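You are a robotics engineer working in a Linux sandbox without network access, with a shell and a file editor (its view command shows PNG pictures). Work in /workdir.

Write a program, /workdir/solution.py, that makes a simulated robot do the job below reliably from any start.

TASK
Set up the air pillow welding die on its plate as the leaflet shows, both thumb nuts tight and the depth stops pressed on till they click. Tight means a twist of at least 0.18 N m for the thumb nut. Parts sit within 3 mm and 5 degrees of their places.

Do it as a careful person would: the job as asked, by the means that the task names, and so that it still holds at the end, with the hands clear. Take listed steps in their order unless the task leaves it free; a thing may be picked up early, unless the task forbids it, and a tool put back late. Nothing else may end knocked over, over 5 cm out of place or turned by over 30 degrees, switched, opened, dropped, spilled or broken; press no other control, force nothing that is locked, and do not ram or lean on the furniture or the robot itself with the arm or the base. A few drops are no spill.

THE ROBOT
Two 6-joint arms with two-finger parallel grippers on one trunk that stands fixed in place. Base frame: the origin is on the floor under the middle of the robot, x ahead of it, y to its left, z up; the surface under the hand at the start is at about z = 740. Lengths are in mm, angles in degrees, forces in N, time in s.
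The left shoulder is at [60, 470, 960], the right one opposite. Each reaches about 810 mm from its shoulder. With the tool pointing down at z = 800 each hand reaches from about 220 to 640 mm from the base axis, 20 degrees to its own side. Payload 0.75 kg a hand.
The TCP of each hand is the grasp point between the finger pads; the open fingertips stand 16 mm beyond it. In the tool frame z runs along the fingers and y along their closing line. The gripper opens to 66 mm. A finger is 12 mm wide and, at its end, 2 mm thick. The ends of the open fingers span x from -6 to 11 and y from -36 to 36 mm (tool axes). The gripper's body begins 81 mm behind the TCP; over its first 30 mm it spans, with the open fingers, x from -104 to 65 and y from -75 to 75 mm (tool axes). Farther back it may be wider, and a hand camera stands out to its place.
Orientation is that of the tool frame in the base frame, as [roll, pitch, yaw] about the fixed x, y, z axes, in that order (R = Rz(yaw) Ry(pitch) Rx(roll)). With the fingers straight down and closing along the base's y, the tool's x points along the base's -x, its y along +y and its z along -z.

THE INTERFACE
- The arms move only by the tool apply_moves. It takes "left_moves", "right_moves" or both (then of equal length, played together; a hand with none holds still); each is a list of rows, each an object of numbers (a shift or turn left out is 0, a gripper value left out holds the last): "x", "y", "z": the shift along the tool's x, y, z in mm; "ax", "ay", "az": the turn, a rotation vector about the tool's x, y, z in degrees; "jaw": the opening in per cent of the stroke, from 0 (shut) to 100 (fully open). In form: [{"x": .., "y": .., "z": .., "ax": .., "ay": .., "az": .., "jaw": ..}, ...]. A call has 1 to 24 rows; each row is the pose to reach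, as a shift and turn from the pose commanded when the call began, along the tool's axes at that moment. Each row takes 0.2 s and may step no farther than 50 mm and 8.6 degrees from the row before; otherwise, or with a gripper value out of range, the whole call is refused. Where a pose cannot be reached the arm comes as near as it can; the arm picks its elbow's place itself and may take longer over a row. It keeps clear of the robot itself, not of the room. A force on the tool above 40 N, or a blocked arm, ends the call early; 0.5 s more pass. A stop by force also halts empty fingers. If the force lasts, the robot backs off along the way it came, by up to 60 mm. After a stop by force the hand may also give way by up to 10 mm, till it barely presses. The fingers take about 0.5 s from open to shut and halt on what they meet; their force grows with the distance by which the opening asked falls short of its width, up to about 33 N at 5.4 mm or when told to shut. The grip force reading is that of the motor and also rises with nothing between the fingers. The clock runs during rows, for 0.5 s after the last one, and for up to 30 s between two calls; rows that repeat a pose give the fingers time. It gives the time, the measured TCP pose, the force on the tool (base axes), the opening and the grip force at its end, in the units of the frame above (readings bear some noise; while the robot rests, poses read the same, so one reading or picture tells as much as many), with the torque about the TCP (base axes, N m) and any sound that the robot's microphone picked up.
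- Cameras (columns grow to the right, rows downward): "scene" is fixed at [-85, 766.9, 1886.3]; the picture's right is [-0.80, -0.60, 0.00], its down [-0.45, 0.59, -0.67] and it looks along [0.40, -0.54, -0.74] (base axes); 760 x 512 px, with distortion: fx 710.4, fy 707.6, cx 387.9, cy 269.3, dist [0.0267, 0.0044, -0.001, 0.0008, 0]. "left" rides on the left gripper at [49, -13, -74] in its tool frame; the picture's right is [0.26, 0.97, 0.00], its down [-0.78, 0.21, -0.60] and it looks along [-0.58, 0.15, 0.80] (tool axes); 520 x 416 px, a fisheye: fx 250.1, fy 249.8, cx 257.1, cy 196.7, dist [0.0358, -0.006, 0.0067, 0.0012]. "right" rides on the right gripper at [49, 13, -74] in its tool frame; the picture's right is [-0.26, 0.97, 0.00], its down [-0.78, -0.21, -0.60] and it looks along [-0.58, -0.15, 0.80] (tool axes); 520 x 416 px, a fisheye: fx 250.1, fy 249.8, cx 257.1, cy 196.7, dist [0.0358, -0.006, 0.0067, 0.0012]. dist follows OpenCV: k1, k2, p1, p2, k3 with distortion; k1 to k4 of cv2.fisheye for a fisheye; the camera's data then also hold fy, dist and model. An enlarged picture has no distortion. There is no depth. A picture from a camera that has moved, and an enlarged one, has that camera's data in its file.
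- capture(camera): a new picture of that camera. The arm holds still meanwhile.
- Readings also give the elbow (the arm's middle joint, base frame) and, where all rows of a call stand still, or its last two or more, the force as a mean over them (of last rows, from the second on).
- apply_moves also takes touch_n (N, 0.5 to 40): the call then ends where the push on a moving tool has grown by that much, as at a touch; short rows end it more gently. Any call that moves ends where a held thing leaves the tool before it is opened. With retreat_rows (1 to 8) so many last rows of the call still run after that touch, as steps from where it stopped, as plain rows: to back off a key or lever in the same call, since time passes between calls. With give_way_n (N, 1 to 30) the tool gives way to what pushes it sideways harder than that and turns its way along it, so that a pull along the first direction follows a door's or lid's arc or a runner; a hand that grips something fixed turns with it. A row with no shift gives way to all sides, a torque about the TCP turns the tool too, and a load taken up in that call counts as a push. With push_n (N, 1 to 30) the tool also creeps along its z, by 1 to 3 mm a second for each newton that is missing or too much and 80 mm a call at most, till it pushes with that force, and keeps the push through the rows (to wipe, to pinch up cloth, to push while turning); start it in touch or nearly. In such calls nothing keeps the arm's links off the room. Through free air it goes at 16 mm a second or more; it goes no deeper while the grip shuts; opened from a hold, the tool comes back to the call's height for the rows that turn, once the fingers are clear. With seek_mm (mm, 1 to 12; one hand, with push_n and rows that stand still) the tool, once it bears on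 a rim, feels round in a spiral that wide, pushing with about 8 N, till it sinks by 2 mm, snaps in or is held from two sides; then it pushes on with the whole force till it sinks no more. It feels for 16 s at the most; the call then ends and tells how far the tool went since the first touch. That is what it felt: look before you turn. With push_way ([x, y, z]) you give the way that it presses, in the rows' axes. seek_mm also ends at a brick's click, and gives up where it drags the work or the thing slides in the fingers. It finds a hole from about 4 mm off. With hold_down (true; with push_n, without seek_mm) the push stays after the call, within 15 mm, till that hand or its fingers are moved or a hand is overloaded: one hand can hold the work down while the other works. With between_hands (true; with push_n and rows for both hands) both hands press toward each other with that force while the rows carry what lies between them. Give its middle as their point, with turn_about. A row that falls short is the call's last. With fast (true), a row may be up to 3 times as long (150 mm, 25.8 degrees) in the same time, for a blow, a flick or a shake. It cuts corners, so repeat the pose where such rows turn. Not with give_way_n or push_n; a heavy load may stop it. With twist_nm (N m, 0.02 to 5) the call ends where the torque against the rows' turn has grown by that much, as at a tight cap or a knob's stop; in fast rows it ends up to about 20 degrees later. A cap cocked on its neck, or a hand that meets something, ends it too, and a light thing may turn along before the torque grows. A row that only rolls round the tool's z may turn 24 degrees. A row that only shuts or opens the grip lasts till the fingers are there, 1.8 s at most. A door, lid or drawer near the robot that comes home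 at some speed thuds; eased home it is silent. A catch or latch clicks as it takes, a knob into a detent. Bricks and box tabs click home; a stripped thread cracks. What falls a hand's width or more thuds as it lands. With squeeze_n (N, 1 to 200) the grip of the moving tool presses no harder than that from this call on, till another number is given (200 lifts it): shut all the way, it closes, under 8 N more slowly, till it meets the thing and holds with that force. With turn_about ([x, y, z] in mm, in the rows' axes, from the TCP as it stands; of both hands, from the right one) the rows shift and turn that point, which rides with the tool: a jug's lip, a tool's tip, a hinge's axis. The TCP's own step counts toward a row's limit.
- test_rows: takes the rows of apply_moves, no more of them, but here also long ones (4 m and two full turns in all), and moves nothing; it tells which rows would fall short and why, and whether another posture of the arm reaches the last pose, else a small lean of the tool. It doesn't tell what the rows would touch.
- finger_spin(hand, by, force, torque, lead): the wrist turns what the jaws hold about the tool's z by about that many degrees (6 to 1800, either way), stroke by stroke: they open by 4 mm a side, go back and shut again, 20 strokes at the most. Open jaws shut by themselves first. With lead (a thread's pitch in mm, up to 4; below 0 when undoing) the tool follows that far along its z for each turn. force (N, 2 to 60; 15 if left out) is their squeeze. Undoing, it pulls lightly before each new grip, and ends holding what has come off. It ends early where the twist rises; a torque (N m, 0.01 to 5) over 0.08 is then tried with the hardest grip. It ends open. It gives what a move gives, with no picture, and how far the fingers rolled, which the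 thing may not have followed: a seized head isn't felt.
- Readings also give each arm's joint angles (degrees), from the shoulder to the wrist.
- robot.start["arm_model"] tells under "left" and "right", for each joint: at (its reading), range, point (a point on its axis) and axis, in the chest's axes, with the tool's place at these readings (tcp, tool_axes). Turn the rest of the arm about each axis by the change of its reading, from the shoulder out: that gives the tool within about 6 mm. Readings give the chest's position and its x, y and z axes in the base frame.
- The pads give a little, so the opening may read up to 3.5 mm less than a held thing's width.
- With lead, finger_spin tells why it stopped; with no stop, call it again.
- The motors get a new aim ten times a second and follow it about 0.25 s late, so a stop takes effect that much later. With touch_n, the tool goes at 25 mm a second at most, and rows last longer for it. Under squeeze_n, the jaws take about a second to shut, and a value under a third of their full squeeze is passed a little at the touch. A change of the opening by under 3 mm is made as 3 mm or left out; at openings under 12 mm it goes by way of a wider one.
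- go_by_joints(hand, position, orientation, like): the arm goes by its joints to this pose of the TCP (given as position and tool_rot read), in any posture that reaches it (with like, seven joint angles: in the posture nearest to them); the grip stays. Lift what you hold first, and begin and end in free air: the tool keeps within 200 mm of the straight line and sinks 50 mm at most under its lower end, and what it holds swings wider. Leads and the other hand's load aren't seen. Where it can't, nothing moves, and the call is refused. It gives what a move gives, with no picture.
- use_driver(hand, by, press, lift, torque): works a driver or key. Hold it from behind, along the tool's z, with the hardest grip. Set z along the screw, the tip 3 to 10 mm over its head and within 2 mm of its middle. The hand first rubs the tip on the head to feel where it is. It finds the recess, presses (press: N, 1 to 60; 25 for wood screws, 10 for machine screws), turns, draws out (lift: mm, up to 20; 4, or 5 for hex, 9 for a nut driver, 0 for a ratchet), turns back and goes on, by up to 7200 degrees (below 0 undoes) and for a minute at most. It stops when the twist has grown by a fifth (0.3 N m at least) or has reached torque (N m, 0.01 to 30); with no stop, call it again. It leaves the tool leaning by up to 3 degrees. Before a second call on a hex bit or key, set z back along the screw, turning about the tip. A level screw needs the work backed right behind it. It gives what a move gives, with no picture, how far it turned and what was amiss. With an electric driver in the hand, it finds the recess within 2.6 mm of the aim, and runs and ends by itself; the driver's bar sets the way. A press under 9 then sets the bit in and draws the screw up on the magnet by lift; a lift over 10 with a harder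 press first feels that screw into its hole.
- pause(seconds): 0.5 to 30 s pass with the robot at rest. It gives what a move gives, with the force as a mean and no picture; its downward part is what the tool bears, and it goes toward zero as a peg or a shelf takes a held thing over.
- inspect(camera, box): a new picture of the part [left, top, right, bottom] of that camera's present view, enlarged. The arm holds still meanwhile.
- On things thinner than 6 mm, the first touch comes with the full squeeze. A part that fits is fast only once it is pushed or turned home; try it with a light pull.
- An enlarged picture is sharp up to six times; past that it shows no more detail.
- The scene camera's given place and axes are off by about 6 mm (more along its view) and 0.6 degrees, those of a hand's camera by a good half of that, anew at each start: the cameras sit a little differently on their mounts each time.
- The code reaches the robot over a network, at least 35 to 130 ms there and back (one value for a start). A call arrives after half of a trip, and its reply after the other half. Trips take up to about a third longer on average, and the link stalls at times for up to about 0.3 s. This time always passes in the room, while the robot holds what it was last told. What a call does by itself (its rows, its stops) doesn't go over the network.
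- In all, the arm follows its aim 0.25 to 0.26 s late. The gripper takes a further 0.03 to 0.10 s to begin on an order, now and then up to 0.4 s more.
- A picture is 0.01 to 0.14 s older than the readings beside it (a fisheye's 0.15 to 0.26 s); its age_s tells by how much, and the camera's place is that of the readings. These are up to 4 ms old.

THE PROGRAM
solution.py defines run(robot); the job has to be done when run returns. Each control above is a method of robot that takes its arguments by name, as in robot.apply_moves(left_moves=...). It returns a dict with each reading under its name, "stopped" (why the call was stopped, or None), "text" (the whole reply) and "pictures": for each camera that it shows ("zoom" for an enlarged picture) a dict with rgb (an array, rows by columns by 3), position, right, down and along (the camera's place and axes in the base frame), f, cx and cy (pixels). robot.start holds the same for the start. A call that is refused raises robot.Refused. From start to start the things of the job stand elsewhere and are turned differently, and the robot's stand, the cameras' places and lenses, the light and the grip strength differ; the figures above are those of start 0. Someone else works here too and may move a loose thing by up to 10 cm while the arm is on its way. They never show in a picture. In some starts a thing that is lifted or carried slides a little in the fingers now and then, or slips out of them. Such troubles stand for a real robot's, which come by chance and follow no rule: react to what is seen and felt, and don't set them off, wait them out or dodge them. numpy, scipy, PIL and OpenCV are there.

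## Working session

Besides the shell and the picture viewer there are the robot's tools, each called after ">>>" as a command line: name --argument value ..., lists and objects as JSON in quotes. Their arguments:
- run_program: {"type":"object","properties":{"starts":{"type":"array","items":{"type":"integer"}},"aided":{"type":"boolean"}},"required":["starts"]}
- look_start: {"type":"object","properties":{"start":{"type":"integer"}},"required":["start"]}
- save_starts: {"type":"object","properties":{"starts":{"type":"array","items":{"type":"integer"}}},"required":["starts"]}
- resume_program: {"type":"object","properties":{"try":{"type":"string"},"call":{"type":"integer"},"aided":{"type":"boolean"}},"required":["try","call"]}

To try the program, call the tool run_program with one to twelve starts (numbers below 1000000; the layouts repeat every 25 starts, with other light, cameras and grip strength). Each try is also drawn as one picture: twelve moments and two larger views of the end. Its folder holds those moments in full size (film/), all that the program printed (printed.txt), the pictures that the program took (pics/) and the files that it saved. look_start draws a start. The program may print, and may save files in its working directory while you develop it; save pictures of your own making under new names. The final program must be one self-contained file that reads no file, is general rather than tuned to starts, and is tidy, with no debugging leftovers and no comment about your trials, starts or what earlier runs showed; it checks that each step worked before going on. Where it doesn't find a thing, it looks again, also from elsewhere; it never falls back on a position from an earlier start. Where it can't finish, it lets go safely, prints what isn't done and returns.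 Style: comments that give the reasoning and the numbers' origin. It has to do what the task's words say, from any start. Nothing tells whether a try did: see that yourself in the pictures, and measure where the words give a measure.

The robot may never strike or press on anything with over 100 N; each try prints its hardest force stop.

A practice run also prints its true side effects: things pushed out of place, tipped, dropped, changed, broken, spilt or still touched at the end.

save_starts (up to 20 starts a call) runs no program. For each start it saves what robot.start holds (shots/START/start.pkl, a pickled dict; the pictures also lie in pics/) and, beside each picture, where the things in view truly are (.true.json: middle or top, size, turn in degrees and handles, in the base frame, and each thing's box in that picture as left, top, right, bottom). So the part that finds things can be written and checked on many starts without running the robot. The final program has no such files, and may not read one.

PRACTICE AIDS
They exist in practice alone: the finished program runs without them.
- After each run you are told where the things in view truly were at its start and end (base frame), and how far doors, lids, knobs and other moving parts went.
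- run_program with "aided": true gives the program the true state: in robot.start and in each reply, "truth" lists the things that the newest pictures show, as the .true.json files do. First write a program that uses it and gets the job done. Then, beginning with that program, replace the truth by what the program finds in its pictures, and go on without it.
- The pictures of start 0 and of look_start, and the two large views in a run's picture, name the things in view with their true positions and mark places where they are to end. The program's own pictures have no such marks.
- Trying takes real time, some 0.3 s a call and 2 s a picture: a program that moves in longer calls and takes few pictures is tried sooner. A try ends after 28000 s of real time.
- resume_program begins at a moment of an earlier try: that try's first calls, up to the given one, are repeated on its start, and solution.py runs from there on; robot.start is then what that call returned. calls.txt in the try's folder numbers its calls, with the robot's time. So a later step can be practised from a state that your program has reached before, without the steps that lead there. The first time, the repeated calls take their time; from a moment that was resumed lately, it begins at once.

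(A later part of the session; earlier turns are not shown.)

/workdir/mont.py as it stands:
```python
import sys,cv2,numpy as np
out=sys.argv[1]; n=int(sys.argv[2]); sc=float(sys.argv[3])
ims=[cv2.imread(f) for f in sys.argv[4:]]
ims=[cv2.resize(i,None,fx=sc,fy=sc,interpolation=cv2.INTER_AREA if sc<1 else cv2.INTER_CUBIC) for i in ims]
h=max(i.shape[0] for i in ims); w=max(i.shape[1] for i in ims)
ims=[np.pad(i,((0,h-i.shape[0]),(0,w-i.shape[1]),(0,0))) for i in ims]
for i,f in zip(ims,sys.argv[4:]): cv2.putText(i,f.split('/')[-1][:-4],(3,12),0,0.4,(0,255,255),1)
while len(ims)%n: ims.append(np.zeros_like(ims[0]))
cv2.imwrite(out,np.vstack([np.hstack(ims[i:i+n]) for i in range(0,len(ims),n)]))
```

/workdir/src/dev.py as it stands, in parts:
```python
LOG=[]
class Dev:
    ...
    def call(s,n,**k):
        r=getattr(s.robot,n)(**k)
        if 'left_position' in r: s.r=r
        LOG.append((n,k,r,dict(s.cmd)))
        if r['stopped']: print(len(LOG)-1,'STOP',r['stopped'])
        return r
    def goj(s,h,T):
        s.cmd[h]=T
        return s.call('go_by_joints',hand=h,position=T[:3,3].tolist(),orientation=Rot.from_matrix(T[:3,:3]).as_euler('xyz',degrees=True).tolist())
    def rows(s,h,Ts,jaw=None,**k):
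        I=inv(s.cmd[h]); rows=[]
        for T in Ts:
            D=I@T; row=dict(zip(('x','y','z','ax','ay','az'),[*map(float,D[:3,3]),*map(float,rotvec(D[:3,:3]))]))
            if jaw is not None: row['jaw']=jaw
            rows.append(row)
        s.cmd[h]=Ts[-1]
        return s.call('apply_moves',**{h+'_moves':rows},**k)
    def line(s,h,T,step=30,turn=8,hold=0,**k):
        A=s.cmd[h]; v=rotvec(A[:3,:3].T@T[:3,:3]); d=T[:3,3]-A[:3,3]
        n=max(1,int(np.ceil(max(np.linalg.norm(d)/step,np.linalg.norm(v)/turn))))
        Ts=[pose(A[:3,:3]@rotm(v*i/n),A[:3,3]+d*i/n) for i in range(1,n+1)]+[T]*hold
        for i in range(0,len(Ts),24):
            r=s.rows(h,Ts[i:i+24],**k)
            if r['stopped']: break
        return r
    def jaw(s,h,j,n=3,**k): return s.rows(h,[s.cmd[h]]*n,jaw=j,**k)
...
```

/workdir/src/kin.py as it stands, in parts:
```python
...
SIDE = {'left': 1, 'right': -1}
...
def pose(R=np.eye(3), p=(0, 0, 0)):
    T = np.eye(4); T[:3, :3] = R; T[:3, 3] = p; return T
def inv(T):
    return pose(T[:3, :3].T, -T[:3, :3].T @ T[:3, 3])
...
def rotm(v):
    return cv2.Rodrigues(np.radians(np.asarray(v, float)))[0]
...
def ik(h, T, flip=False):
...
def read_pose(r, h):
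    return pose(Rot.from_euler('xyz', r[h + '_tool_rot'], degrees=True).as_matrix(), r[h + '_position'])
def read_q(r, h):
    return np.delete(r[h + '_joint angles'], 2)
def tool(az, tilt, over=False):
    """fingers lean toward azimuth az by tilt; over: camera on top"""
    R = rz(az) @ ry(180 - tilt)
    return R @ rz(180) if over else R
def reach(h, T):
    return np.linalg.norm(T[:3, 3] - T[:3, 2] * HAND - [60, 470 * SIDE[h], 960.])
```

```bash
cd /workdir; cat > exp.py <<'E'
def exp(d):
    h='left'
    T0=pose(tool(-45,0),[400,150,850])
    def home():
        d.goj(h,pose(T0[:3,:3],[400,150,900])); d.line(h,T0,hold=1)
    def mark(s): LOG.append(('mark',s,{},{}))
    def sh(v=(0,0,0),w=(0,0,0)): return pose(rotm(w)@d.cmd[h][:3,:3],d.cmd[h][:3,3]+v)
    home(); mark('zero')
    for i in range(16): d.rows(h,[d.cmd[h]])
    home(); mark('y1')
    for i in range(24): d.rows(h,[sh((-.7,-.7,0))])
    home(); mark('z1')
    for i in range(24): d.rows(h,[sh((0,0,-1))])
    home(); mark('roll')
    for i in range(16): d.rows(h,[sh(w=(0,0,.3))])
    home(); mark('back')
    for i in range(10):
        d.line(h,sh((0,0,50)),step=25); d.line(h,sh((0,0,-50)),step=25)
    mark('goj')
    for i in range(6):
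        d.goj(h,pose(T0[:3,:3],[400,150,900])); d.goj(h,T0)
    mark('goj small')
    for i in range(16): d.goj(h,sh((-.7,-.7,-1)))
E
cat src/kin.py src/dev.py exp.py > solution.py; cat > an1.py <<'E'
import sys; sys.path.insert(0,'src')
from kin import *
np.set_printoptions(suppress=True,linewidth=200)
L=pickle.load(open(sys.argv[1]+'/log.pkl','rb'))
h='left'; rows=[]
def flush():
    if rows:
        a=np.array(rows).T
        for n,x in zip(['x','y','z','q1','q2','q3','q4','q5','q6'],a): print('  ',n,' '.join(f'{v:5.1f}' if n in 'xyz' else f'{v:5.2f}' for v in x))
    rows.clear()
for i,(n,k,r,c) in enumerate(L):
    if n=='mark': flush(); print(k)
    elif 'left_position' in r and i>2:
        T=read_pose(r,h); rows.append([*(T[:3,3]-c[h][:3,3]),*((ik(h,T)+read_q(r,h))/2-ik(h,c[h]))])
flush()
E
```

```text
(no output)
```

>>> run_program --starts '[11]'

```text
start 11: the program ran to its end; ended at 113 s after 138 calls; force stops 0; side effects: none; picture: runs/007_start11/film.png
truly, at the start (base frame, mm): die plate middle [555.0, 0.0, 759.0], turned -90.0 degrees; corner rule middle [485.0, 366.0, 757.0], turned -74.0 degrees; corner rule middle [557.0, 344.0, 757.0], turned -3.0 degrees; corner rule middle [398.0, -353.0, 757.0], turned -100.0 degrees; corner rule middle [498.0, -429.0, 757.0], turned 102.0 degrees; long rule middle [557.0, 218.0, 757.0], turned -1.0 degrees; short rule middle [504.0, -207.0, 757.0], turned 0.0 degrees; clamp bar middle [448.0, -261.0, 745.0], turned -81.0 degrees; long rule middle [503.0, 296.0, 757.0], turned 2.0 degrees; short rule middle [664.0, -235.0, 757.0], turned 15.0 degrees; clamp bar middle [512.0, -335.0, 745.0], turned -86.0 degrees; valve ring middle [565.0, 413.0, 753.0], turned -74.0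 degrees; quilting button middle [382.0, 389.0, 753.0], turned -68.0 degrees; quilting button middle [748.0, 224.0, 753.0], turned -109.0 degrees; quilting button middle [634.0, -303.0, 753.0], turned -115.0 degrees; thumb nut middle [765.0, 302.0, 747.0], turned -92.0 degrees
truly, at the end (base frame, mm): die plate middle [555.0, 0.0, 759.0], turned -90.0 degrees; corner rule middle [485.0, 366.0, 757.0], turned -74.0 degrees; corner rule middle [557.0, 344.0, 757.0], turned -3.0 degrees; corner rule middle [398.0, -353.0, 757.0], turned -100.0 degrees; corner rule middle [498.0, -429.0, 757.0], turned 102.0 degrees; long rule middle [557.0, 218.0, 757.0], turned -1.0 degrees; short rule middle [504.0, -207.0, 757.0], turned 0.0 degrees; clamp bar middle [448.0, -261.0, 745.0], turned -81.0 degrees; long rule middle [503.0, 296.0, 757.0], turned 2.0 degrees; short rule middle [664.0, -235.0, 757.0], turned 15.0 degrees; clamp bar middle [512.0, -335.0, 745.0], turned -86.0 degrees; valve ring middle [565.0, 413.0, 753.0], turned -74.0 degrees; quilting button middle [382.0, 389.0, 753.0], turned -68.0 degrees; quilting button middle [748.0, 224.0, 753.0], turned -109.0 degrees; quilting button middle [634.0, -303.0, 753.0], turned -115.0 degrees; thumb nut middle [765.0, 302.0, 747.0], turned -92.0 degrees
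```

```bash
cd /workdir; python3 an1.py runs/007_start11
```

```text
zero
   x  -0.2  -0.5  -0.6  -0.8  -0.9  -1.0  -1.1  -1.2  -1.2  -1.1  -1.2  -1.3  -1.4  -1.4  -1.6  -1.7  -4.9  -0.8
   y   1.6   1.7   1.8   1.8   1.9   1.8   1.8   1.9   1.9   2.0   2.0   2.1   2.1   2.2   2.3   2.3   5.5   1.4
   z  -2.0  -2.1  -2.2  -2.4  -2.6  -2.8  -3.0  -3.1  -3.3  -3.5  -3.6  -3.8  -3.9  -4.0  -4.1  -4.2 -20.6  -3.1
   q1 -0.16 -0.16 -0.16 -0.15 -0.15 -0.14 -0.13 -0.08 -0.08 -0.09 -0.09 -0.09 -0.08 -0.09 -0.09 -0.08 -0.08 -0.08
   q2  0.27  0.25  0.27  0.27  0.27  0.27  0.36  0.35  0.36  0.37  0.37  0.39  0.39  0.39  0.38  0.37  1.82  0.29
   q3 -0.04  0.01 -0.02  0.01  0.08  0.09  0.06  0.08  0.08  0.09  0.15  0.13  0.14  0.15  0.19  0.20  1.20  0.09
   q4  0.10  0.10  0.10  0.10  0.10  0.10  0.10  0.10  0.10  0.10  0.10  0.10  0.10  0.10  0.10  0.10  0.02  0.05
   q5  0.32  0.29  0.35  0.33  0.25  0.24  0.29  0.27  0.26  0.24  0.23  0.28  0.27  0.26  0.24  0.22 -0.37  0.12
   q6  0.36  0.32  0.32  0.33  0.33  0.34  0.34  0.34  0.34  0.33  0.34  0.34  0.34  0.34  0.34  0.35  0.36  0.20
y1
   x  -0.3   0.3   0.9   0.6   0.3  -0.4   0.3   0.8   0.6   0.5   0.5   0.5   0.5  -0.0  -0.0  -0.9  -0.7  -0.5  -0.3  -0.4  -0.5  -0.6  -0.6  -0.1  -6.5  -2.7
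   y   2.2   3.0   3.8   3.9   4.0   3.3   3.5   4.2   4.1   3.8   4.0   4.0   3.9   3.6   3.7   3.5   3.7   4.3   4.3   4.2   4.5   4.6   4.6   5.2   3.9   0.4
   z  -4.1  -4.2  -4.4  -4.8  -5.0  -4.9  -5.0  -5.2  -5.4  -5.6  -5.8  -6.0  -5.9  -6.1  -6.2  -6.5  -6.6  -6.6  -6.6  -6.6  -6.7  -6.9  -6.9  -6.9 -19.9  -2.7
   q1 -0.20 -0.32 -0.44 -0.44 -0.39 -0.29 -0.34 -0.46 -0.45 -0.40 -0.40 -0.41 -0.41 -0.34 -0.35 -0.27 -0.30 -0.34 -0.36 -0.36 -0.33 -0.34 -0.35 -0.46  0.16  0.17
   q2  0.46  0.48  0.48  0.48  0.50  0.49  0.50  0.50  0.50  0.55  0.52  0.53  0.53  0.57  0.60  0.57  0.58  0.58  0.59  0.59  0.57  0.57  0.56  0.55  1.79  0.17
   q3  0.09  0.10  0.12  0.17  0.17  0.22  0.21  0.24  0.25  0.18  0.31  0.32  0.31  0.38  0.35  0.43  0.43  0.43  0.41  0.41  0.46  0.49  0.49  0.51  1.13  0.28
   q4  0.05  0.05  0.05  0.05  0.05  0.05  0.05  0.05  0.05  0.05 -0.00 -0.00 -0.00 -0.00 -0.00  0.00  0.00  0.00  0.00  0.01  0.01  0.01  0.01  0.01  0.02 -0.01
   q5  0.06  0.12  0.10  0.10  0.14  0.15 -0.01 -0.03 -0.05  0.02 -0.13 -0.20 -0.18 -0.16 -0.10 -0.15 -0.16 -0.06 -0.05 -0.05 -0.08 -0.10 -0.10 -0.11 -0.27  0.05
   q6  0.08 -0.04 -0.16 -0.26 -0.31 -0.22 -0.22 -0.33 -0.33 -0.27 -0.24 -0.21 -0.21 -0.14 -0.15 -0.12 -0.15 -0.19 -0.21 -0.22 -0.18 -0.20 -0.21 -0.27  0.45  0.37
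z1
   x  -2.5  -2.5  -2.7  -2.4  -2.5  -2.3  -2.3  -2.6  -2.5  -2.6  -2.6  -2.6  -2.5  -2.0  -1.9  -2.1  -2.4  -2.8  -2.5  -2.3  -2.1  -2.0  -1.8  -2.0  -5.6   0.0
   y   0.4   0.1   0.4   0.3   0.4   0.4   0.7   0.7   0.4   0.5   1.0   0.7   0.7   0.5   0.5   0.5   0.9   1.1   0.6   0.9   0.8   0.9   0.6   0.7   4.3  -1.1
   z  -2.5  -3.1  -2.6  -3.1  -2.6  -2.8  -3.4  -4.4  -4.4  -3.7  -4.7  -4.8  -4.3  -3.9  -4.7  -4.8  -4.4  -4.3  -4.3  -4.4  -4.4  -3.6  -2.9  -3.5 -20.2  -4.3
   q1  0.16  0.17  0.17  0.16  0.16  0.15  0.14  0.15  0.16  0.16  0.14  0.15  0.15  0.13  0.13  0.14  0.13  0.14  0.15  0.13  0.12  0.12  0.12  0.12  0.10  0.12
   q2  0.17  0.19  0.13  0.20  0.12  0.22  0.21  0.32  0.35  0.31  0.44  0.52  0.45  0.34  0.47  0.38  0.35  0.35  0.39  0.40  0.41  0.33  0.21  0.31  1.83  0.79
   q3  0.23  0.28  0.29  0.29  0.32  0.22  0.34  0.37  0.30  0.28  0.22  0.17  0.17  0.26  0.24  0.34  0.38  0.37  0.26  0.25  0.19  0.20  0.22  0.19  1.09 -0.52
   q4 -0.01 -0.01 -0.01 -0.01 -0.01 -0.01 -0.01 -0.01 -0.01 -0.01 -0.01 -0.01 -0.01 -0.01 -0.01 -0.01 -0.01 -0.01 -0.01 -0.01 -0.01 -0.01 -0.01 -0.01  0.02 -0.01
   q5  0.10 -0.08  0.08 -0.09 -0.04  0.06 -0.15 -0.14 -0.15 -0.04  0.04  0.07  0.13 -0.15 -0.16 -0.28 -0.19 -0.06 -0.05 -0.04 -0.01  0.07  0.02  0.01 -0.32  0.23
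   q6  0.26  0.27  0.27  0.26  0.26  0.25  0.24  0.25  0.26  0.26  0.24  0.26  0.25  0.24  0.23  0.24  0.24  0.24  0.25  0.28  0.28  0.27  0.27  0.28  0.25  0.27
roll
   x  -0.4  -0.5  -0.7  -0.9  -0.9  -1.0  -1.7  -1.8  -2.2  -2.2  -2.3  -2.5  -1.7  -2.6  -2.7  -3.0  -5.5  -1.9
   y  -0.6  -0.4   0.1   0.6   0.8   0.4   0.9   1.0   0.9   0.5   0.7   1.6   0.8   1.8   1.9   1.7   4.8   0.7
   z  -4.8  -4.6  -5.3  -5.7  -6.0  -6.2  -6.4  -6.4  -6.5  -6.7  -6.6  -6.6  -6.9  -6.9  -7.0  -7.0 -20.1  -1.7
   q1  0.06  0.06  0.05  0.05  0.04  0.04  0.07  0.07  0.07  0.06  0.06  0.04  0.05  0.04  0.04  0.03  0.05  0.05
   q2  0.79  0.76  0.78  0.79  0.79  0.79  0.82  0.80  0.84  0.87  0.85  0.84  0.87  0.84  0.86  0.86  1.95  0.10
   q3 -0.42 -0.34 -0.25 -0.17 -0.14 -0.11 -0.08 -0.06 -0.03 -0.06 -0.03 -0.02  0.02  0.07  0.04  0.05  0.87  0.15
   q4 -0.01 -0.01 -0.01 -0.11 -0.16 -0.00 -0.10 -0.10  0.00  0.11  0.11  0.02  0.01  0.03  0.03  0.14 -0.08  0.10
   q5  0.22  0.23  0.16  0.18  0.14  0.02  0.27  0.26  0.29  0.19  0.18  0.43  0.06  0.34  0.40  0.44  0.08  0.25
   q6 -0.03 -0.24 -0.45 -0.27 -0.28 -0.60 -0.20 -0.41 -0.68 -0.57 -0.82 -0.36 -0.56 -0.23 -0.53 -0.46  0.61  0.18
back
   x  -6.2  -2.6  -7.2  -3.0  -7.1  -3.3  -7.2  -2.6  -5.5  -1.1  -6.3  -2.3  -7.3  -3.2  -5.4  -1.6  -7.2  -1.1  -7.4  -2.2
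   y   5.1   1.6   6.3   2.0   6.2   2.5   6.2   2.0   4.8   0.7   5.6   1.7   6.7   2.6   4.7   1.1   6.4   0.6   6.8   1.5
   z -19.4  -2.6 -19.9  -1.6 -20.2  -3.8 -20.1  -0.8 -18.8  -0.3 -18.9  -0.9 -20.6  -3.8 -19.8  -1.6 -20.1  -1.7 -19.2  -2.6
   q1  0.02  0.04  0.01  0.04  0.01  0.03  0.02  0.02  0.01  0.02  0.01  0.02  0.00  0.02  0.01  0.02  0.01  0.02  0.00  0.03
   q2  1.62  0.05  1.35 -0.04  1.58  0.07  1.52 -0.05  1.82  0.17  1.62 -0.01  1.51  0.07  1.92  0.20  1.51  0.32  1.34  0.19
   q3  1.31  0.44  1.81  0.39  1.60  0.69  1.60  0.28  0.87 -0.28  1.19  0.22  1.78  0.69  0.89 -0.05  1.67 -0.25  1.75  0.18
   q4  0.12  0.10  0.11  0.09  0.11  0.09  0.11  0.09  0.11  0.10  0.11  0.09  0.11  0.09  0.11  0.09  0.11  0.09  0.11  0.09
   q5 -0.27  0.01 -0.55  0.34 -0.28 -0.05 -0.32  0.47  0.16  0.72 -0.01  0.49 -0.49 -0.05 -0.00  0.55 -0.33  0.59 -0.29  0.33
   q6  0.05 -0.08 -0.06 -0.08 -0.11 -0.09 -0.10 -0.10 -0.11 -0.11 -0.11 -0.10 -0.12 -0.10 -0.11 -0.10 -0.11 -0.10 -0.12 -0.09
goj
   x  -5.7  -0.9  -5.9  -0.9  -5.5  -0.9  -5.5  -1.0  -5.6  -1.1  -5.4  -1.1
   y   5.1   0.6   5.2   0.7   4.9   0.6   5.1   0.8   5.2   0.7   4.9   0.8
   z -20.2  -2.9 -20.3  -2.8 -20.2  -3.1 -20.5  -3.3 -20.3  -2.9 -20.1  -3.0
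   q1  0.01  0.01  0.01  0.01  0.01  0.01 -0.00  0.01 -0.00  0.02  0.00  0.01
   q2  1.89  0.45  1.88  0.44  1.92  0.49  1.92  0.48  1.90  0.47  1.92  0.46
   q3  1.03 -0.19  1.11 -0.18  0.98 -0.24  1.02 -0.15  1.08 -0.16  0.97 -0.15
   q4  0.11  0.10  0.11  0.10  0.11  0.09  0.11  0.09  0.11  0.09  0.11  0.09
   q5 -0.12  0.39 -0.14  0.39 -0.10  0.40 -0.13  0.37 -0.12  0.40 -0.04  0.38
   q6 -0.11 -0.11 -0.11 -0.11 -0.11 -0.11 -0.12 -0.11 -0.12 -0.10 -0.12 -0.11
goj small
   x  -0.3   0.0   0.4   0.4   1.1   0.4   0.8   0.9   0.5   0.8   0.6   0.9   0.8   1.2   1.6   1.2
   y   1.6   2.4   3.4   3.2   3.3   3.1   2.7   3.3   3.4   3.1   3.6   3.2   3.6   3.2   4.1   3.6
   z  -3.0  -3.6  -3.4  -3.6  -3.5  -4.0  -3.7  -3.2  -3.5  -3.4  -4.2  -3.9  -3.9  -3.7  -3.8  -3.7
   q1 -0.12 -0.23 -0.35 -0.35 -0.40 -0.37 -0.33 -0.42 -0.37 -0.38 -0.40 -0.41 -0.43 -0.44 -0.51 -0.43
   q2  0.45  0.40  0.40  0.42  0.43  0.46  0.47  0.37  0.47  0.47  0.47  0.48  0.51  0.49  0.50  0.50
   q3 -0.08  0.05  0.07  0.02 -0.03  0.01 -0.06  0.05 -0.02 -0.06  0.06 -0.00 -0.03 -0.04 -0.06 -0.04
   q4  0.10  0.10  0.09  0.10  0.10  0.10  0.10  0.10  0.10  0.10  0.10  0.10  0.10  0.11  0.11  0.11
   q5  0.29  0.15  0.29  0.26  0.19  0.23  0.19  0.23  0.40  0.29  0.22  0.18  0.32  0.20  0.26  0.30
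   q6 -0.24 -0.35 -0.52 -0.42 -0.47 -0.44 -0.40 -0.50 -0.44 -0.45 -0.43 -0.44 -0.41 -0.42 -0.49 -0.46
```

```bash
cd /workdir
python3 - <<'E'
import sys; sys.path.insert(0,'src')
from kin import *
np.set_printoptions(suppress=True,linewidth=200,precision=3)
for i in range(6):
    r=pickle.load(open(f'shots/{i}/start.pkl','rb'))
    for h in SIDE:
        c=r['pictures'][h]; C=pose(np.stack([c['right'],c['down'],c['along']],1),c['position'])
        X=inv(read_pose(r,h))@C
        print(i,h,X[:3,3],X[:3,2],X[:3,0],c['f'],c['fy'],c['cx'],c['cy'],c['dist'],c['rgb'].shape)
    c=r['pictures']['scene']; print(c['f'],c['rgb'].shape,c['dist'])
E
python3 - <<'E'
import json
for i in (15,1):
  for c in ('scene','left','right'):
    for t in json.load(open(f'/workdir/shots/{i}/pics/000_{c}.true.json'))['things']:
        if 'stop' in t['name']: print(t)
E
```

```text
0 left [ 48.493 -13.327 -74.524] [-0.577  0.152  0.803] [ 0.254  0.967 -0.   ] 250.1 249.8 257.1 196.7 [ 0.036 -0.006  0.007  0.001] (416, 520, 3)
0 right [ 48.861  12.5   -74.602] [-0.576 -0.152  0.803] [-0.256  0.967 -0.001] 250.1 249.8 257.1 196.7 [ 0.036 -0.006  0.007  0.001] (416, 520, 3)
710.4 (512, 760, 3) [ 0.027  0.004 -0.001  0.001  0.   ]
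1 left [ 49.375 -12.62  -74.57 ] [-0.578  0.153  0.802] [0.257 0.966 0.001] 250.1 249.8 257.1 196.7 [ 0.036 -0.006  0.007  0.001] (416, 520, 3)
1 right [ 48.732  13.425 -74.382] [-0.579 -0.151  0.801] [-0.253  0.967 -0.   ] 250.1 249.8 257.1 196.7 [ 0.036 -0.006  0.007  0.001] (416, 520, 3)
619.8 (512, 760, 3) [ 0.027  0.004 -0.001  0.001  0.   ]
2 left [ 47.958 -11.967 -74.908] [-0.577  0.153  0.803] [0.256 0.967 0.   ] 250.1 249.8 257.1 196.7 [ 0.036 -0.006  0.007  0.001] (416, 520, 3)
2 right [ 47.964  12.753 -74.171] [-0.577 -0.153  0.802] [-0.255  0.967  0.001] 250.1 249.8 257.1 196.7 [ 0.036 -0.006  0.007  0.001] (416, 520, 3)
489.9 (512, 760, 3) [ 0.027  0.004 -0.001  0.001  0.   ]
3 left [ 48.474 -13.561 -74.544] [-0.576  0.152  0.803] [ 0.255  0.967 -0.   ] 250.1 249.8 257.1 196.7 [ 0.036 -0.006  0.007  0.001] (416, 520, 3)
3 right [ 48.573  12.546 -74.759] [-0.576 -0.153  0.803] [-0.257  0.966  0.   ] 250.1 249.8 257.1 196.7 [ 0.036 -0.006  0.007  0.001] (416, 520, 3)
697.1 (512, 760, 3) [ 0.027  0.004 -0.001  0.001  0.   ]
4 left [ 48.675 -12.309 -74.607] [-0.577  0.153  0.803] [ 0.255  0.967 -0.001] 250.1 249.8 257.1 196.7 [ 0.036 -0.006  0.007  0.001] (416, 520, 3)
4 right [ 48.112  13.099 -74.683] [-0.576 -0.152  0.803] [-0.257  0.966 -0.001] 250.1 249.8 257.1 196.7 [ 0.036 -0.006  0.007  0.001] (416, 520, 3)
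710.4 (512, 760, 3) [ 0.027  0.004 -0.001  0.001  0.   ]
5 left [ 48.066 -12.449 -74.93 ] [-0.577  0.153  0.802] [0.257 0.966 0.   ] 250.1 249.8 257.1 196.7 [ 0.036 -0.006  0.007  0.001] (416, 520, 3)
5 right [ 47.974  12.641 -74.869] [-0.576 -0.152  0.803] [-0.256  0.967 -0.001] 250.1 249.8 257.1 196.7 [ 0.036 -0.006  0.007  0.001] (416, 520, 3)
617.2 (512, 760, 3) [ 0.027  0.004 -0.001  0.001  0.   ]
```

```bash
cd /workdir; python3 - <<'E'
import sys; sys.path.insert(0,'src')
from kin import *
out=[]
for h in SIDE:
    acc=np.zeros((416,520,3),np.uint8)
    for i in range(20):
        r=pickle.load(open(f'shots/{i}/start.pkl','rb'))
        im=r['pictures'][h]['rgb']
        m=(im.max(2)<55).astype(np.uint8); m=cv2.morphologyEx(m,cv2.MORPH_OPEN,np.ones((3,3)))
        if i==0: acc=im[:,:,::-1].copy()//2+60
        cs,_=cv2.findContours(m,cv2.RETR_LIST,cv2.CHAIN_APPROX_NONE)
        cv2.drawContours(acc,[c for c in cs if cv2.contourArea(c)>3000],-1,[int(x) for x in np.random.randint(60,255,3)],1)
    out.append(cv2.resize(acc[90:300],None,fx=2,fy=2,interpolation=cv2.INTER_NEAREST))
cv2.imwrite('pics/a.png',np.vstack(out))
E
```

```text
(no output)
```

View /workdir/pics/a.png

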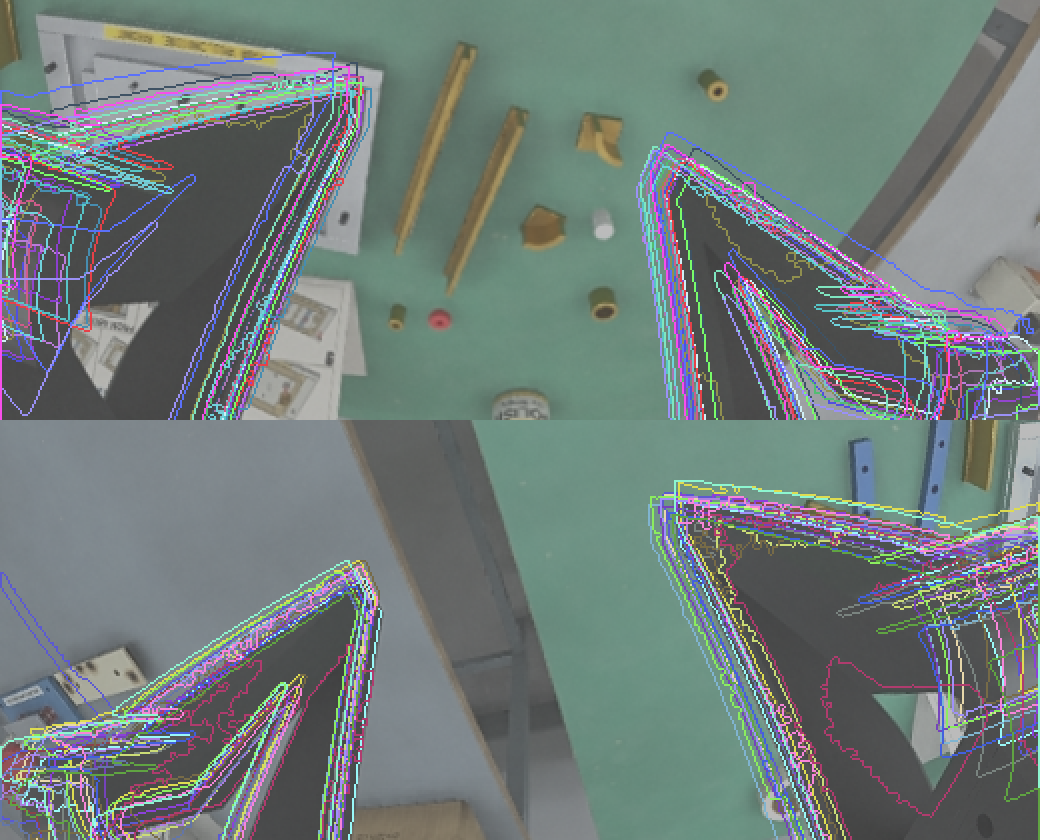

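```bash
cd /workdir; cat > exp.py <<'E'
def exp(d):
    def mark(s): LOG.append(('mark',s,{},{}))
    for h,s in SIDE.items():
        d.goj(h,pose(tool(0,0),[280,480*s,980]))
    for h,s in SIDE.items():
        def view(tag,p,az,tilt=0,over=0,zoom=False):
            T=pose(tool(az*s,tilt,over),[p[0],p[1]*s,p[2]])
            q=ik(h,T); q0=ik(h,d.cmd[h])
            if q is None or np.abs(q[3:]).max()>172: print('skip',tag,p,az); return
            if np.abs(q-q0).max()>70:
                U=d.cmd[h].copy(); U[2,3]=max(U[2,3],900)
                if reach(h,U)<600: d.line(h,U)
                U=T.copy(); U[2,3]=max(U[2,3],900); d.goj(h,U)
            d.line(h,T,hold=2); mark(tag); d.call('capture',camera=h)
            if zoom: d.call('inspect',camera=h,box=[130,30,390,238])
        for x in (350,470,570): view('survey',(x,320,960),0)
        view('finger',(330,100,860),0,zoom=True)
        for j in (60,25,0):
            d.jaw(h,j); d.call('capture',camera=h); d.call('inspect',camera=h,box=[160,90,360,250])
        d.jaw(h,100)
        view('plate',(450,100,930),-45)
        view('plate',(500,130,850),-45,zoom=True)
        view('plate',(500,130,850),0)
        view('plate',(500,130,850),-90)
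        view('plate',(470,130,900),-135)
        view('plate',(420,60,870),0)
        view('plate',(380,20,900),0,10)
        view('plate',(540,50,850),-43,25)
        view('plate',(560,220,880),-90)
        view('plate',(440,280,920),-60,10)
        view('plate',(530,30,900),-60,35,1,zoom=True)
        view('plate',(555,0,850),-62,40,1)
        view('plate',(480,30,850),-90,45,1)
        view('plate',(520,120,850),-80,15,1)
        view('plate',(520,120,850),0,15,1)
        d.line(h,pose(d.cmd[h][:3,:3],[430,200*s,950]))
        d.goj(h,pose(tool(0,0),[280,480*s,980]))
E
cat src/kin.py src/dev.py exp.py > solution.py
```

```text
(no output)
```

>>> run_program --starts '[0,3,16]' --aided true

```text
start 0: the program ran to its end; ended at 132 s after 124 calls; force stops 0; side effects: none; picture: runs/008_start0/film.png
truly, at the start (base frame, mm): die plate middle [555.0, 0.0, 759.0], turned -90.0 degrees; corner rule middle [470.0, 357.0, 757.0], turned -83.0 degrees; corner rule middle [578.0, 342.0, 757.0], turned -13.0 degrees; corner rule middle [389.0, -290.0, 757.0], turned -99.0 degrees; corner rule middle [526.0, -422.0, 757.0], turned 62.0 degrees; long rule middle [526.0, 221.0, 757.0], turned -5.0 degrees; short rule middle [466.0, -229.0, 757.0], turned -1.0 degrees; clamp bar middle [513.0, -283.0, 745.0], turned -97.0 degrees; long rule middle [569.0, 277.0, 757.0], turned -4.0 degrees; short rule middle [639.0, -233.0, 757.0], turned 1.0 degrees; clamp bar middle [527.0, -368.0, 745.0], turned -86.0 degrees; valve ring middle [663.0, 440.0, 753.0], turned -81.0 degrees; quilting button middle [394.0, 428.0, 753.0], turned -82.0 degrees; quilting button middle [745.0, 223.0, 753.0], turned -77.0 degrees; quilting button middle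 [656.0, -323.0, 753.0], turned -120.0 degrees; thumb nut middle [741.0, 272.0, 747.0], turned -87.0 degrees
truly, at the end (base frame, mm): die plate middle [555.0, 0.0, 759.0], turned -90.0 degrees; corner rule middle [470.0, 357.0, 757.0], turned -83.0 degrees; corner rule middle [578.0, 342.0, 757.0], turned -13.0 degrees; corner rule middle [389.0, -290.0, 757.0], turned -99.0 degrees; corner rule middle [526.0, -422.0, 757.0], turned 62.0 degrees; long rule middle [526.0, 221.0, 757.0], turned -5.0 degrees; short rule middle [466.0, -229.0, 757.0], turned -1.0 degrees; clamp bar middle [513.0, -283.0, 745.0], turned -97.0 degrees; long rule middle [569.0, 277.0, 757.0], turned -4.0 degrees; short rule middle [639.0, -233.0, 757.0], turned 1.0 degrees; clamp bar middle [527.0, -368.0, 745.0], turned -86.0 degrees; valve ring middle [663.0, 440.0, 753.0], turned -81.0 degrees; quilting button middle [745.0, 223.0, 753.0], turned -77.0 degrees; quilting button middle [656.0, -323.0, 753.0], turned -120.0 degrees; thumb nut middle [741.0, 272.0, 747.0], turned -87.0 degrees; depth stop middle [557.0, 394.0, 752.0], turned -82.0 degrees

start 3: the program ran to its end; ended at 127 s after 124 calls; force stops 0; side effects: none; picture: runs/008_start3/film.png
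truly, at the start (base frame, mm): die plate middle [555.0, 0.0, 759.0], turned -90.0 degrees; corner rule middle [364.0, 253.0, 757.0], turned -61.0 degrees; corner rule middle [523.0, 348.0, 757.0], turned -21.0 degrees; corner rule middle [399.0, -345.0, 757.0], turned -111.0 degrees; corner rule middle [522.0, -405.0, 757.0], turned 96.0 degrees; long rule middle [518.0, 225.0, 757.0], turned 8.0 degrees; short rule middle [454.0, -236.0, 757.0], turned -5.0 degrees; clamp bar middle [430.0, -280.0, 745.0], turned -89.0 degrees; long rule middle [559.0, 295.0, 757.0], turned -2.0 degrees; short rule middle [604.0, -219.0, 757.0], turned -3.0 degrees; clamp bar middle [533.0, -328.0, 745.0], turned -99.0 degrees; valve ring middle [622.0, 420.0, 753.0], turned -80.0 degrees; quilting button middle [598.0, 371.0, 753.0], turned -60.0 degrees; quilting button middle [745.0, 258.0, 753.0], turned -77.0 degrees; quilting button middle [656.0, -336.0, 753.0], turned -90.0 degrees; thumb nut middle [742.0, 310.0, 747.0], turned -64.0 degrees
truly, at the end (base frame, mm): die plate middle [555.0, 0.0, 759.0], turned -90.0 degrees; corner rule middle [364.0, 253.0, 757.0], turned -61.0 degrees; corner rule middle [523.0, 348.0, 757.0], turned -21.0 degrees; corner rule middle [399.0, -345.0, 757.0], turned -111.0 degrees; corner rule middle [522.0, -405.0, 757.0], turned 96.0 degrees; long rule middle [518.0, 225.0, 757.0], turned 8.0 degrees; short rule middle [454.0, -236.0, 757.0], turned -5.0 degrees; clamp bar middle [430.0, -280.0, 745.0], turned -89.0 degrees; long rule middle [559.0, 295.0, 757.0], turned -2.0 degrees; short rule middle [604.0, -219.0, 757.0], turned -3.0 degrees; clamp bar middle [533.0, -328.0, 745.0], turned -99.0 degrees; valve ring middle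 [622.0, 420.0, 753.0], turned -80.0 degrees; quilting button middle [598.0, 371.0, 753.0], turned -60.0 degrees; quilting button middle [745.0, 258.0, 753.0], turned -77.0 degrees; quilting button middle [656.0, -336.0, 753.0], turned -90.0 degrees; thumb nut middle [742.0, 310.0, 747.0], turned -64.0 degrees

start 16: the program ran to its end; ended at 128 s after 124 calls; force stops 0; side effects: none; picture: runs/008_start16/film.png
truly, at the start (base frame, mm): die plate middle [555.0, 0.0, 759.0], turned -90.0 degrees; corner rule middle [454.0, 358.0, 757.0], turned -82.0 degrees; corner rule middle [515.0, 362.0, 757.0], turned -18.0 degrees; corner rule middle [393.0, -415.0, 757.0], turned -73.0 degrees; corner rule middle [508.0, -410.0, 757.0], turned 61.0 degrees; long rule middle [463.0, 228.0, 757.0], turned -13.0 degrees; short rule middle [370.0, -159.0, 757.0], turned -37.0 degrees; clamp bar middle [529.0, -296.0, 745.0], turned -92.0 degrees; long rule middle [545.0, 297.0, 757.0], turned 6.0 degrees; short rule middle [528.0, -230.0, 757.0], turned -21.0 degrees; clamp bar middle [422.0, -352.0, 745.0], turned -94.0 degrees; valve ring middle [606.0, 422.0, 753.0], turned -111.0 degrees; quilting button middle [490.0, 443.0, 753.0], turned -57.0 degrees; quilting button middle [667.0, 248.0, 753.0], turned -73.0 degrees; quilting button middle [642.0, -223.0, 753.0], turned -59.0 degrees; thumb nut middle [707.0, 250.0, 747.0], turned -89.0 degrees
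truly, at the end (base frame, mm): die plate middle [555.0, 0.0, 759.0], turned -90.0 degrees; corner rule middle [454.0, 358.0, 757.0], turned -82.0 degrees; corner rule middle [515.0, 362.0, 757.0], turned -18.0 degrees; corner rule middle [393.0, -415.0, 757.0], turned -73.0 degrees; corner rule middle [508.0, -410.0, 757.0], turned 61.0 degrees; long rule middle [463.0, 228.0, 757.0], turned -13.0 degrees; short rule middle [370.0, -159.0, 757.0], turned -37.0 degrees; clamp bar middle [529.0, -296.0, 745.0], turned -92.0 degrees; long rule middle [545.0, 297.0, 757.0], turned 6.0 degrees; short rule middle [528.0, -230.0, 757.0], turned -21.0 degrees; clamp bar middle [422.0, -352.0, 745.0], turned -94.0 degrees; valve ring middle [606.0, 422.0, 753.0], turned -111.0 degrees; quilting button middle [490.0, 443.0, 753.0], turned -57.0 degrees; quilting button middle [667.0, 248.0, 753.0], turned -73.0 degrees; quilting button middle [642.0, -223.0, 753.0], turned -59.0 degrees; thumb nut middle [707.0, 250.0, 747.0], turned -89.0 degrees
```

```bash
cd /workdir; python3 - <<'E'
import sys; sys.path.insert(0,'src')
from kin import *
np.set_printoptions(suppress=True,linewidth=200,precision=2)
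def tab(im):
    p=im.reshape(-1,3).astype(float); m=(p[:,1]>1.2*p[:,0])&(p[:,1]>1.02*p[:,2])&(p[:,2]>0.5*p[:,1])&(p[:,1]>40)
    q=p[m]; return f"{np.median(q[:,0]/q[:,1]):.2f},{np.median(q[:,2]/q[:,1]):.2f},{np.median(q[:,1]):3.0f}"
for i in range(0,20,2):
    r=pickle.load(open(f'shots/{i}/start.pkl','rb'))
    print(i,[tab(r['pictures'][c]['rgb']) for c in ('scene','left','right')])
for s in (0,3,16):
    L=pickle.load(open(f'runs/008_start{s}/log.pkl','rb'))
    print(s,[tab(p['rgb']) for n,k,r,c in L if n in('capture','inspect') and k['camera']=='left' for p in r['pictures'].values()][:16])
for n,k,r,c in L:
    if n=='inspect': print(k,r['text'],{a:b for a,b in r['pictures']['zoom'].items() if a!='rgb'},r['pictures']['zoom']['rgb'].shape); print({a:b for a,b in last.items() if a!='rgb'}); break
    if n=='capture': last=list(r['pictures'].values())[0]
ims=[p['rgb'][:,:,::-1] for n,k,r,c in L if n in('capture','inspect') for p in r['pictures'].values()]
sel=[ims[i] for i in (0,1,2,4,6,10,28,29,30)]
cv2.imwrite('pics/a.png',np.vstack([np.hstack([cv2.resize(x,(520,416)) for x in sel[i:i+3]]) for i in (0,3,6)]))
E
```

```text
0 ['0.58,0.79,110', '0.62,0.82,163', '0.60,0.85,177']
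2 ['0.60,0.81,126', '0.63,0.81,145', '0.63,0.81,156']
4 ['0.57,0.84,176', '0.62,0.85,164', '0.60,0.85,153']
6 ['0.58,0.82,157', '0.61,0.85,181', '0.60,0.86,182']
8 ['0.57,0.87,166', '0.60,0.87,168', '0.60,0.85,206']
10 ['0.58,0.84,146', '0.60,0.83,170', '0.56,0.89,168']
12 ['0.61,0.83,145', '0.62,0.85,169', '0.61,0.85,177']
14 ['0.55,0.91,168', '0.61,0.85,161', '0.61,0.86,153']
16 ['0.57,0.83,166', '0.63,0.85,167', '0.64,0.84,187']
18 ['0.57,0.81,151', '0.55,0.87,173', '0.60,0.83,148']
0 ['0.62,0.82,148', '0.62,0.82,146', '0.61,0.81,146', '0.62,0.82,148', '0.61,0.82,112', '0.62,0.82,156', '0.60,0.81,123', '0.62,0.82,155', '0.60,0.81,128', '0.62,0.82,144', '0.60,0.81,126', '0.62,0.82,146', '0.62,0.82,148', '0.63,0.82,121', '0.63,0.82,144', '0.62,0.82,145']
3 ['0.63,0.84,244', '0.64,0.84,253', '0.61,0.82,211', '0.63,0.83,229', '0.61,0.82,192', '0.63,0.84,232', '0.60,0.82,198', '0.63,0.84,234', '0.61,0.82,190', '0.63,0.83,227', '0.61,0.82,196', '0.62,0.83,220', '0.63,0.83,227', '0.63,0.83,185', '0.62,0.83,217', '0.63,0.83,241']
16 ['0.64,0.85,195', '0.64,0.85,187', '0.62,0.84,151', '0.63,0.85,173', '0.62,0.84,145', '0.64,0.85,192', '0.61,0.84,146', '0.64,0.85,182', '0.61,0.84,146', '0.64,0.85,195', '0.62,0.84,152', '0.63,0.85,166', '0.63,0.85,185', '0.64,0.85,153', '0.63,0.85,162', '0.63,0.85,182']
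{'camera': 'left', 'box': [130, 30, 390, 238]} 1.56 times; it has an f, cx and cy of its own {'position': array([279.9,  89.6, 931. ]), 'right': array([-0.25,  0.97,  0.01]), 'down': array([0.78, 0.2 , 0.59]), 'along': array([ 0.57,  0.15, -0.81]), 'f': 389.9, 'cx': 252.8, 'cy': 391.9, 'age_s': 0.175} (520, 520, 3)
{'position': array([279.9,  89.6, 931. ]), 'right': array([-0.25,  0.97,  0.01]), 'down': array([0.78, 0.2 , 0.59]), 'along': array([ 0.57,  0.15, -0.81]), 'f': 250.1, 'cx': 257.1, 'cy': 196.7, 'fy': 249.8, 'dist': array([ 0.04, -0.01,  0.01,  0.  ]), 'model': 'fisheye', 'age_s': 0.182}
```

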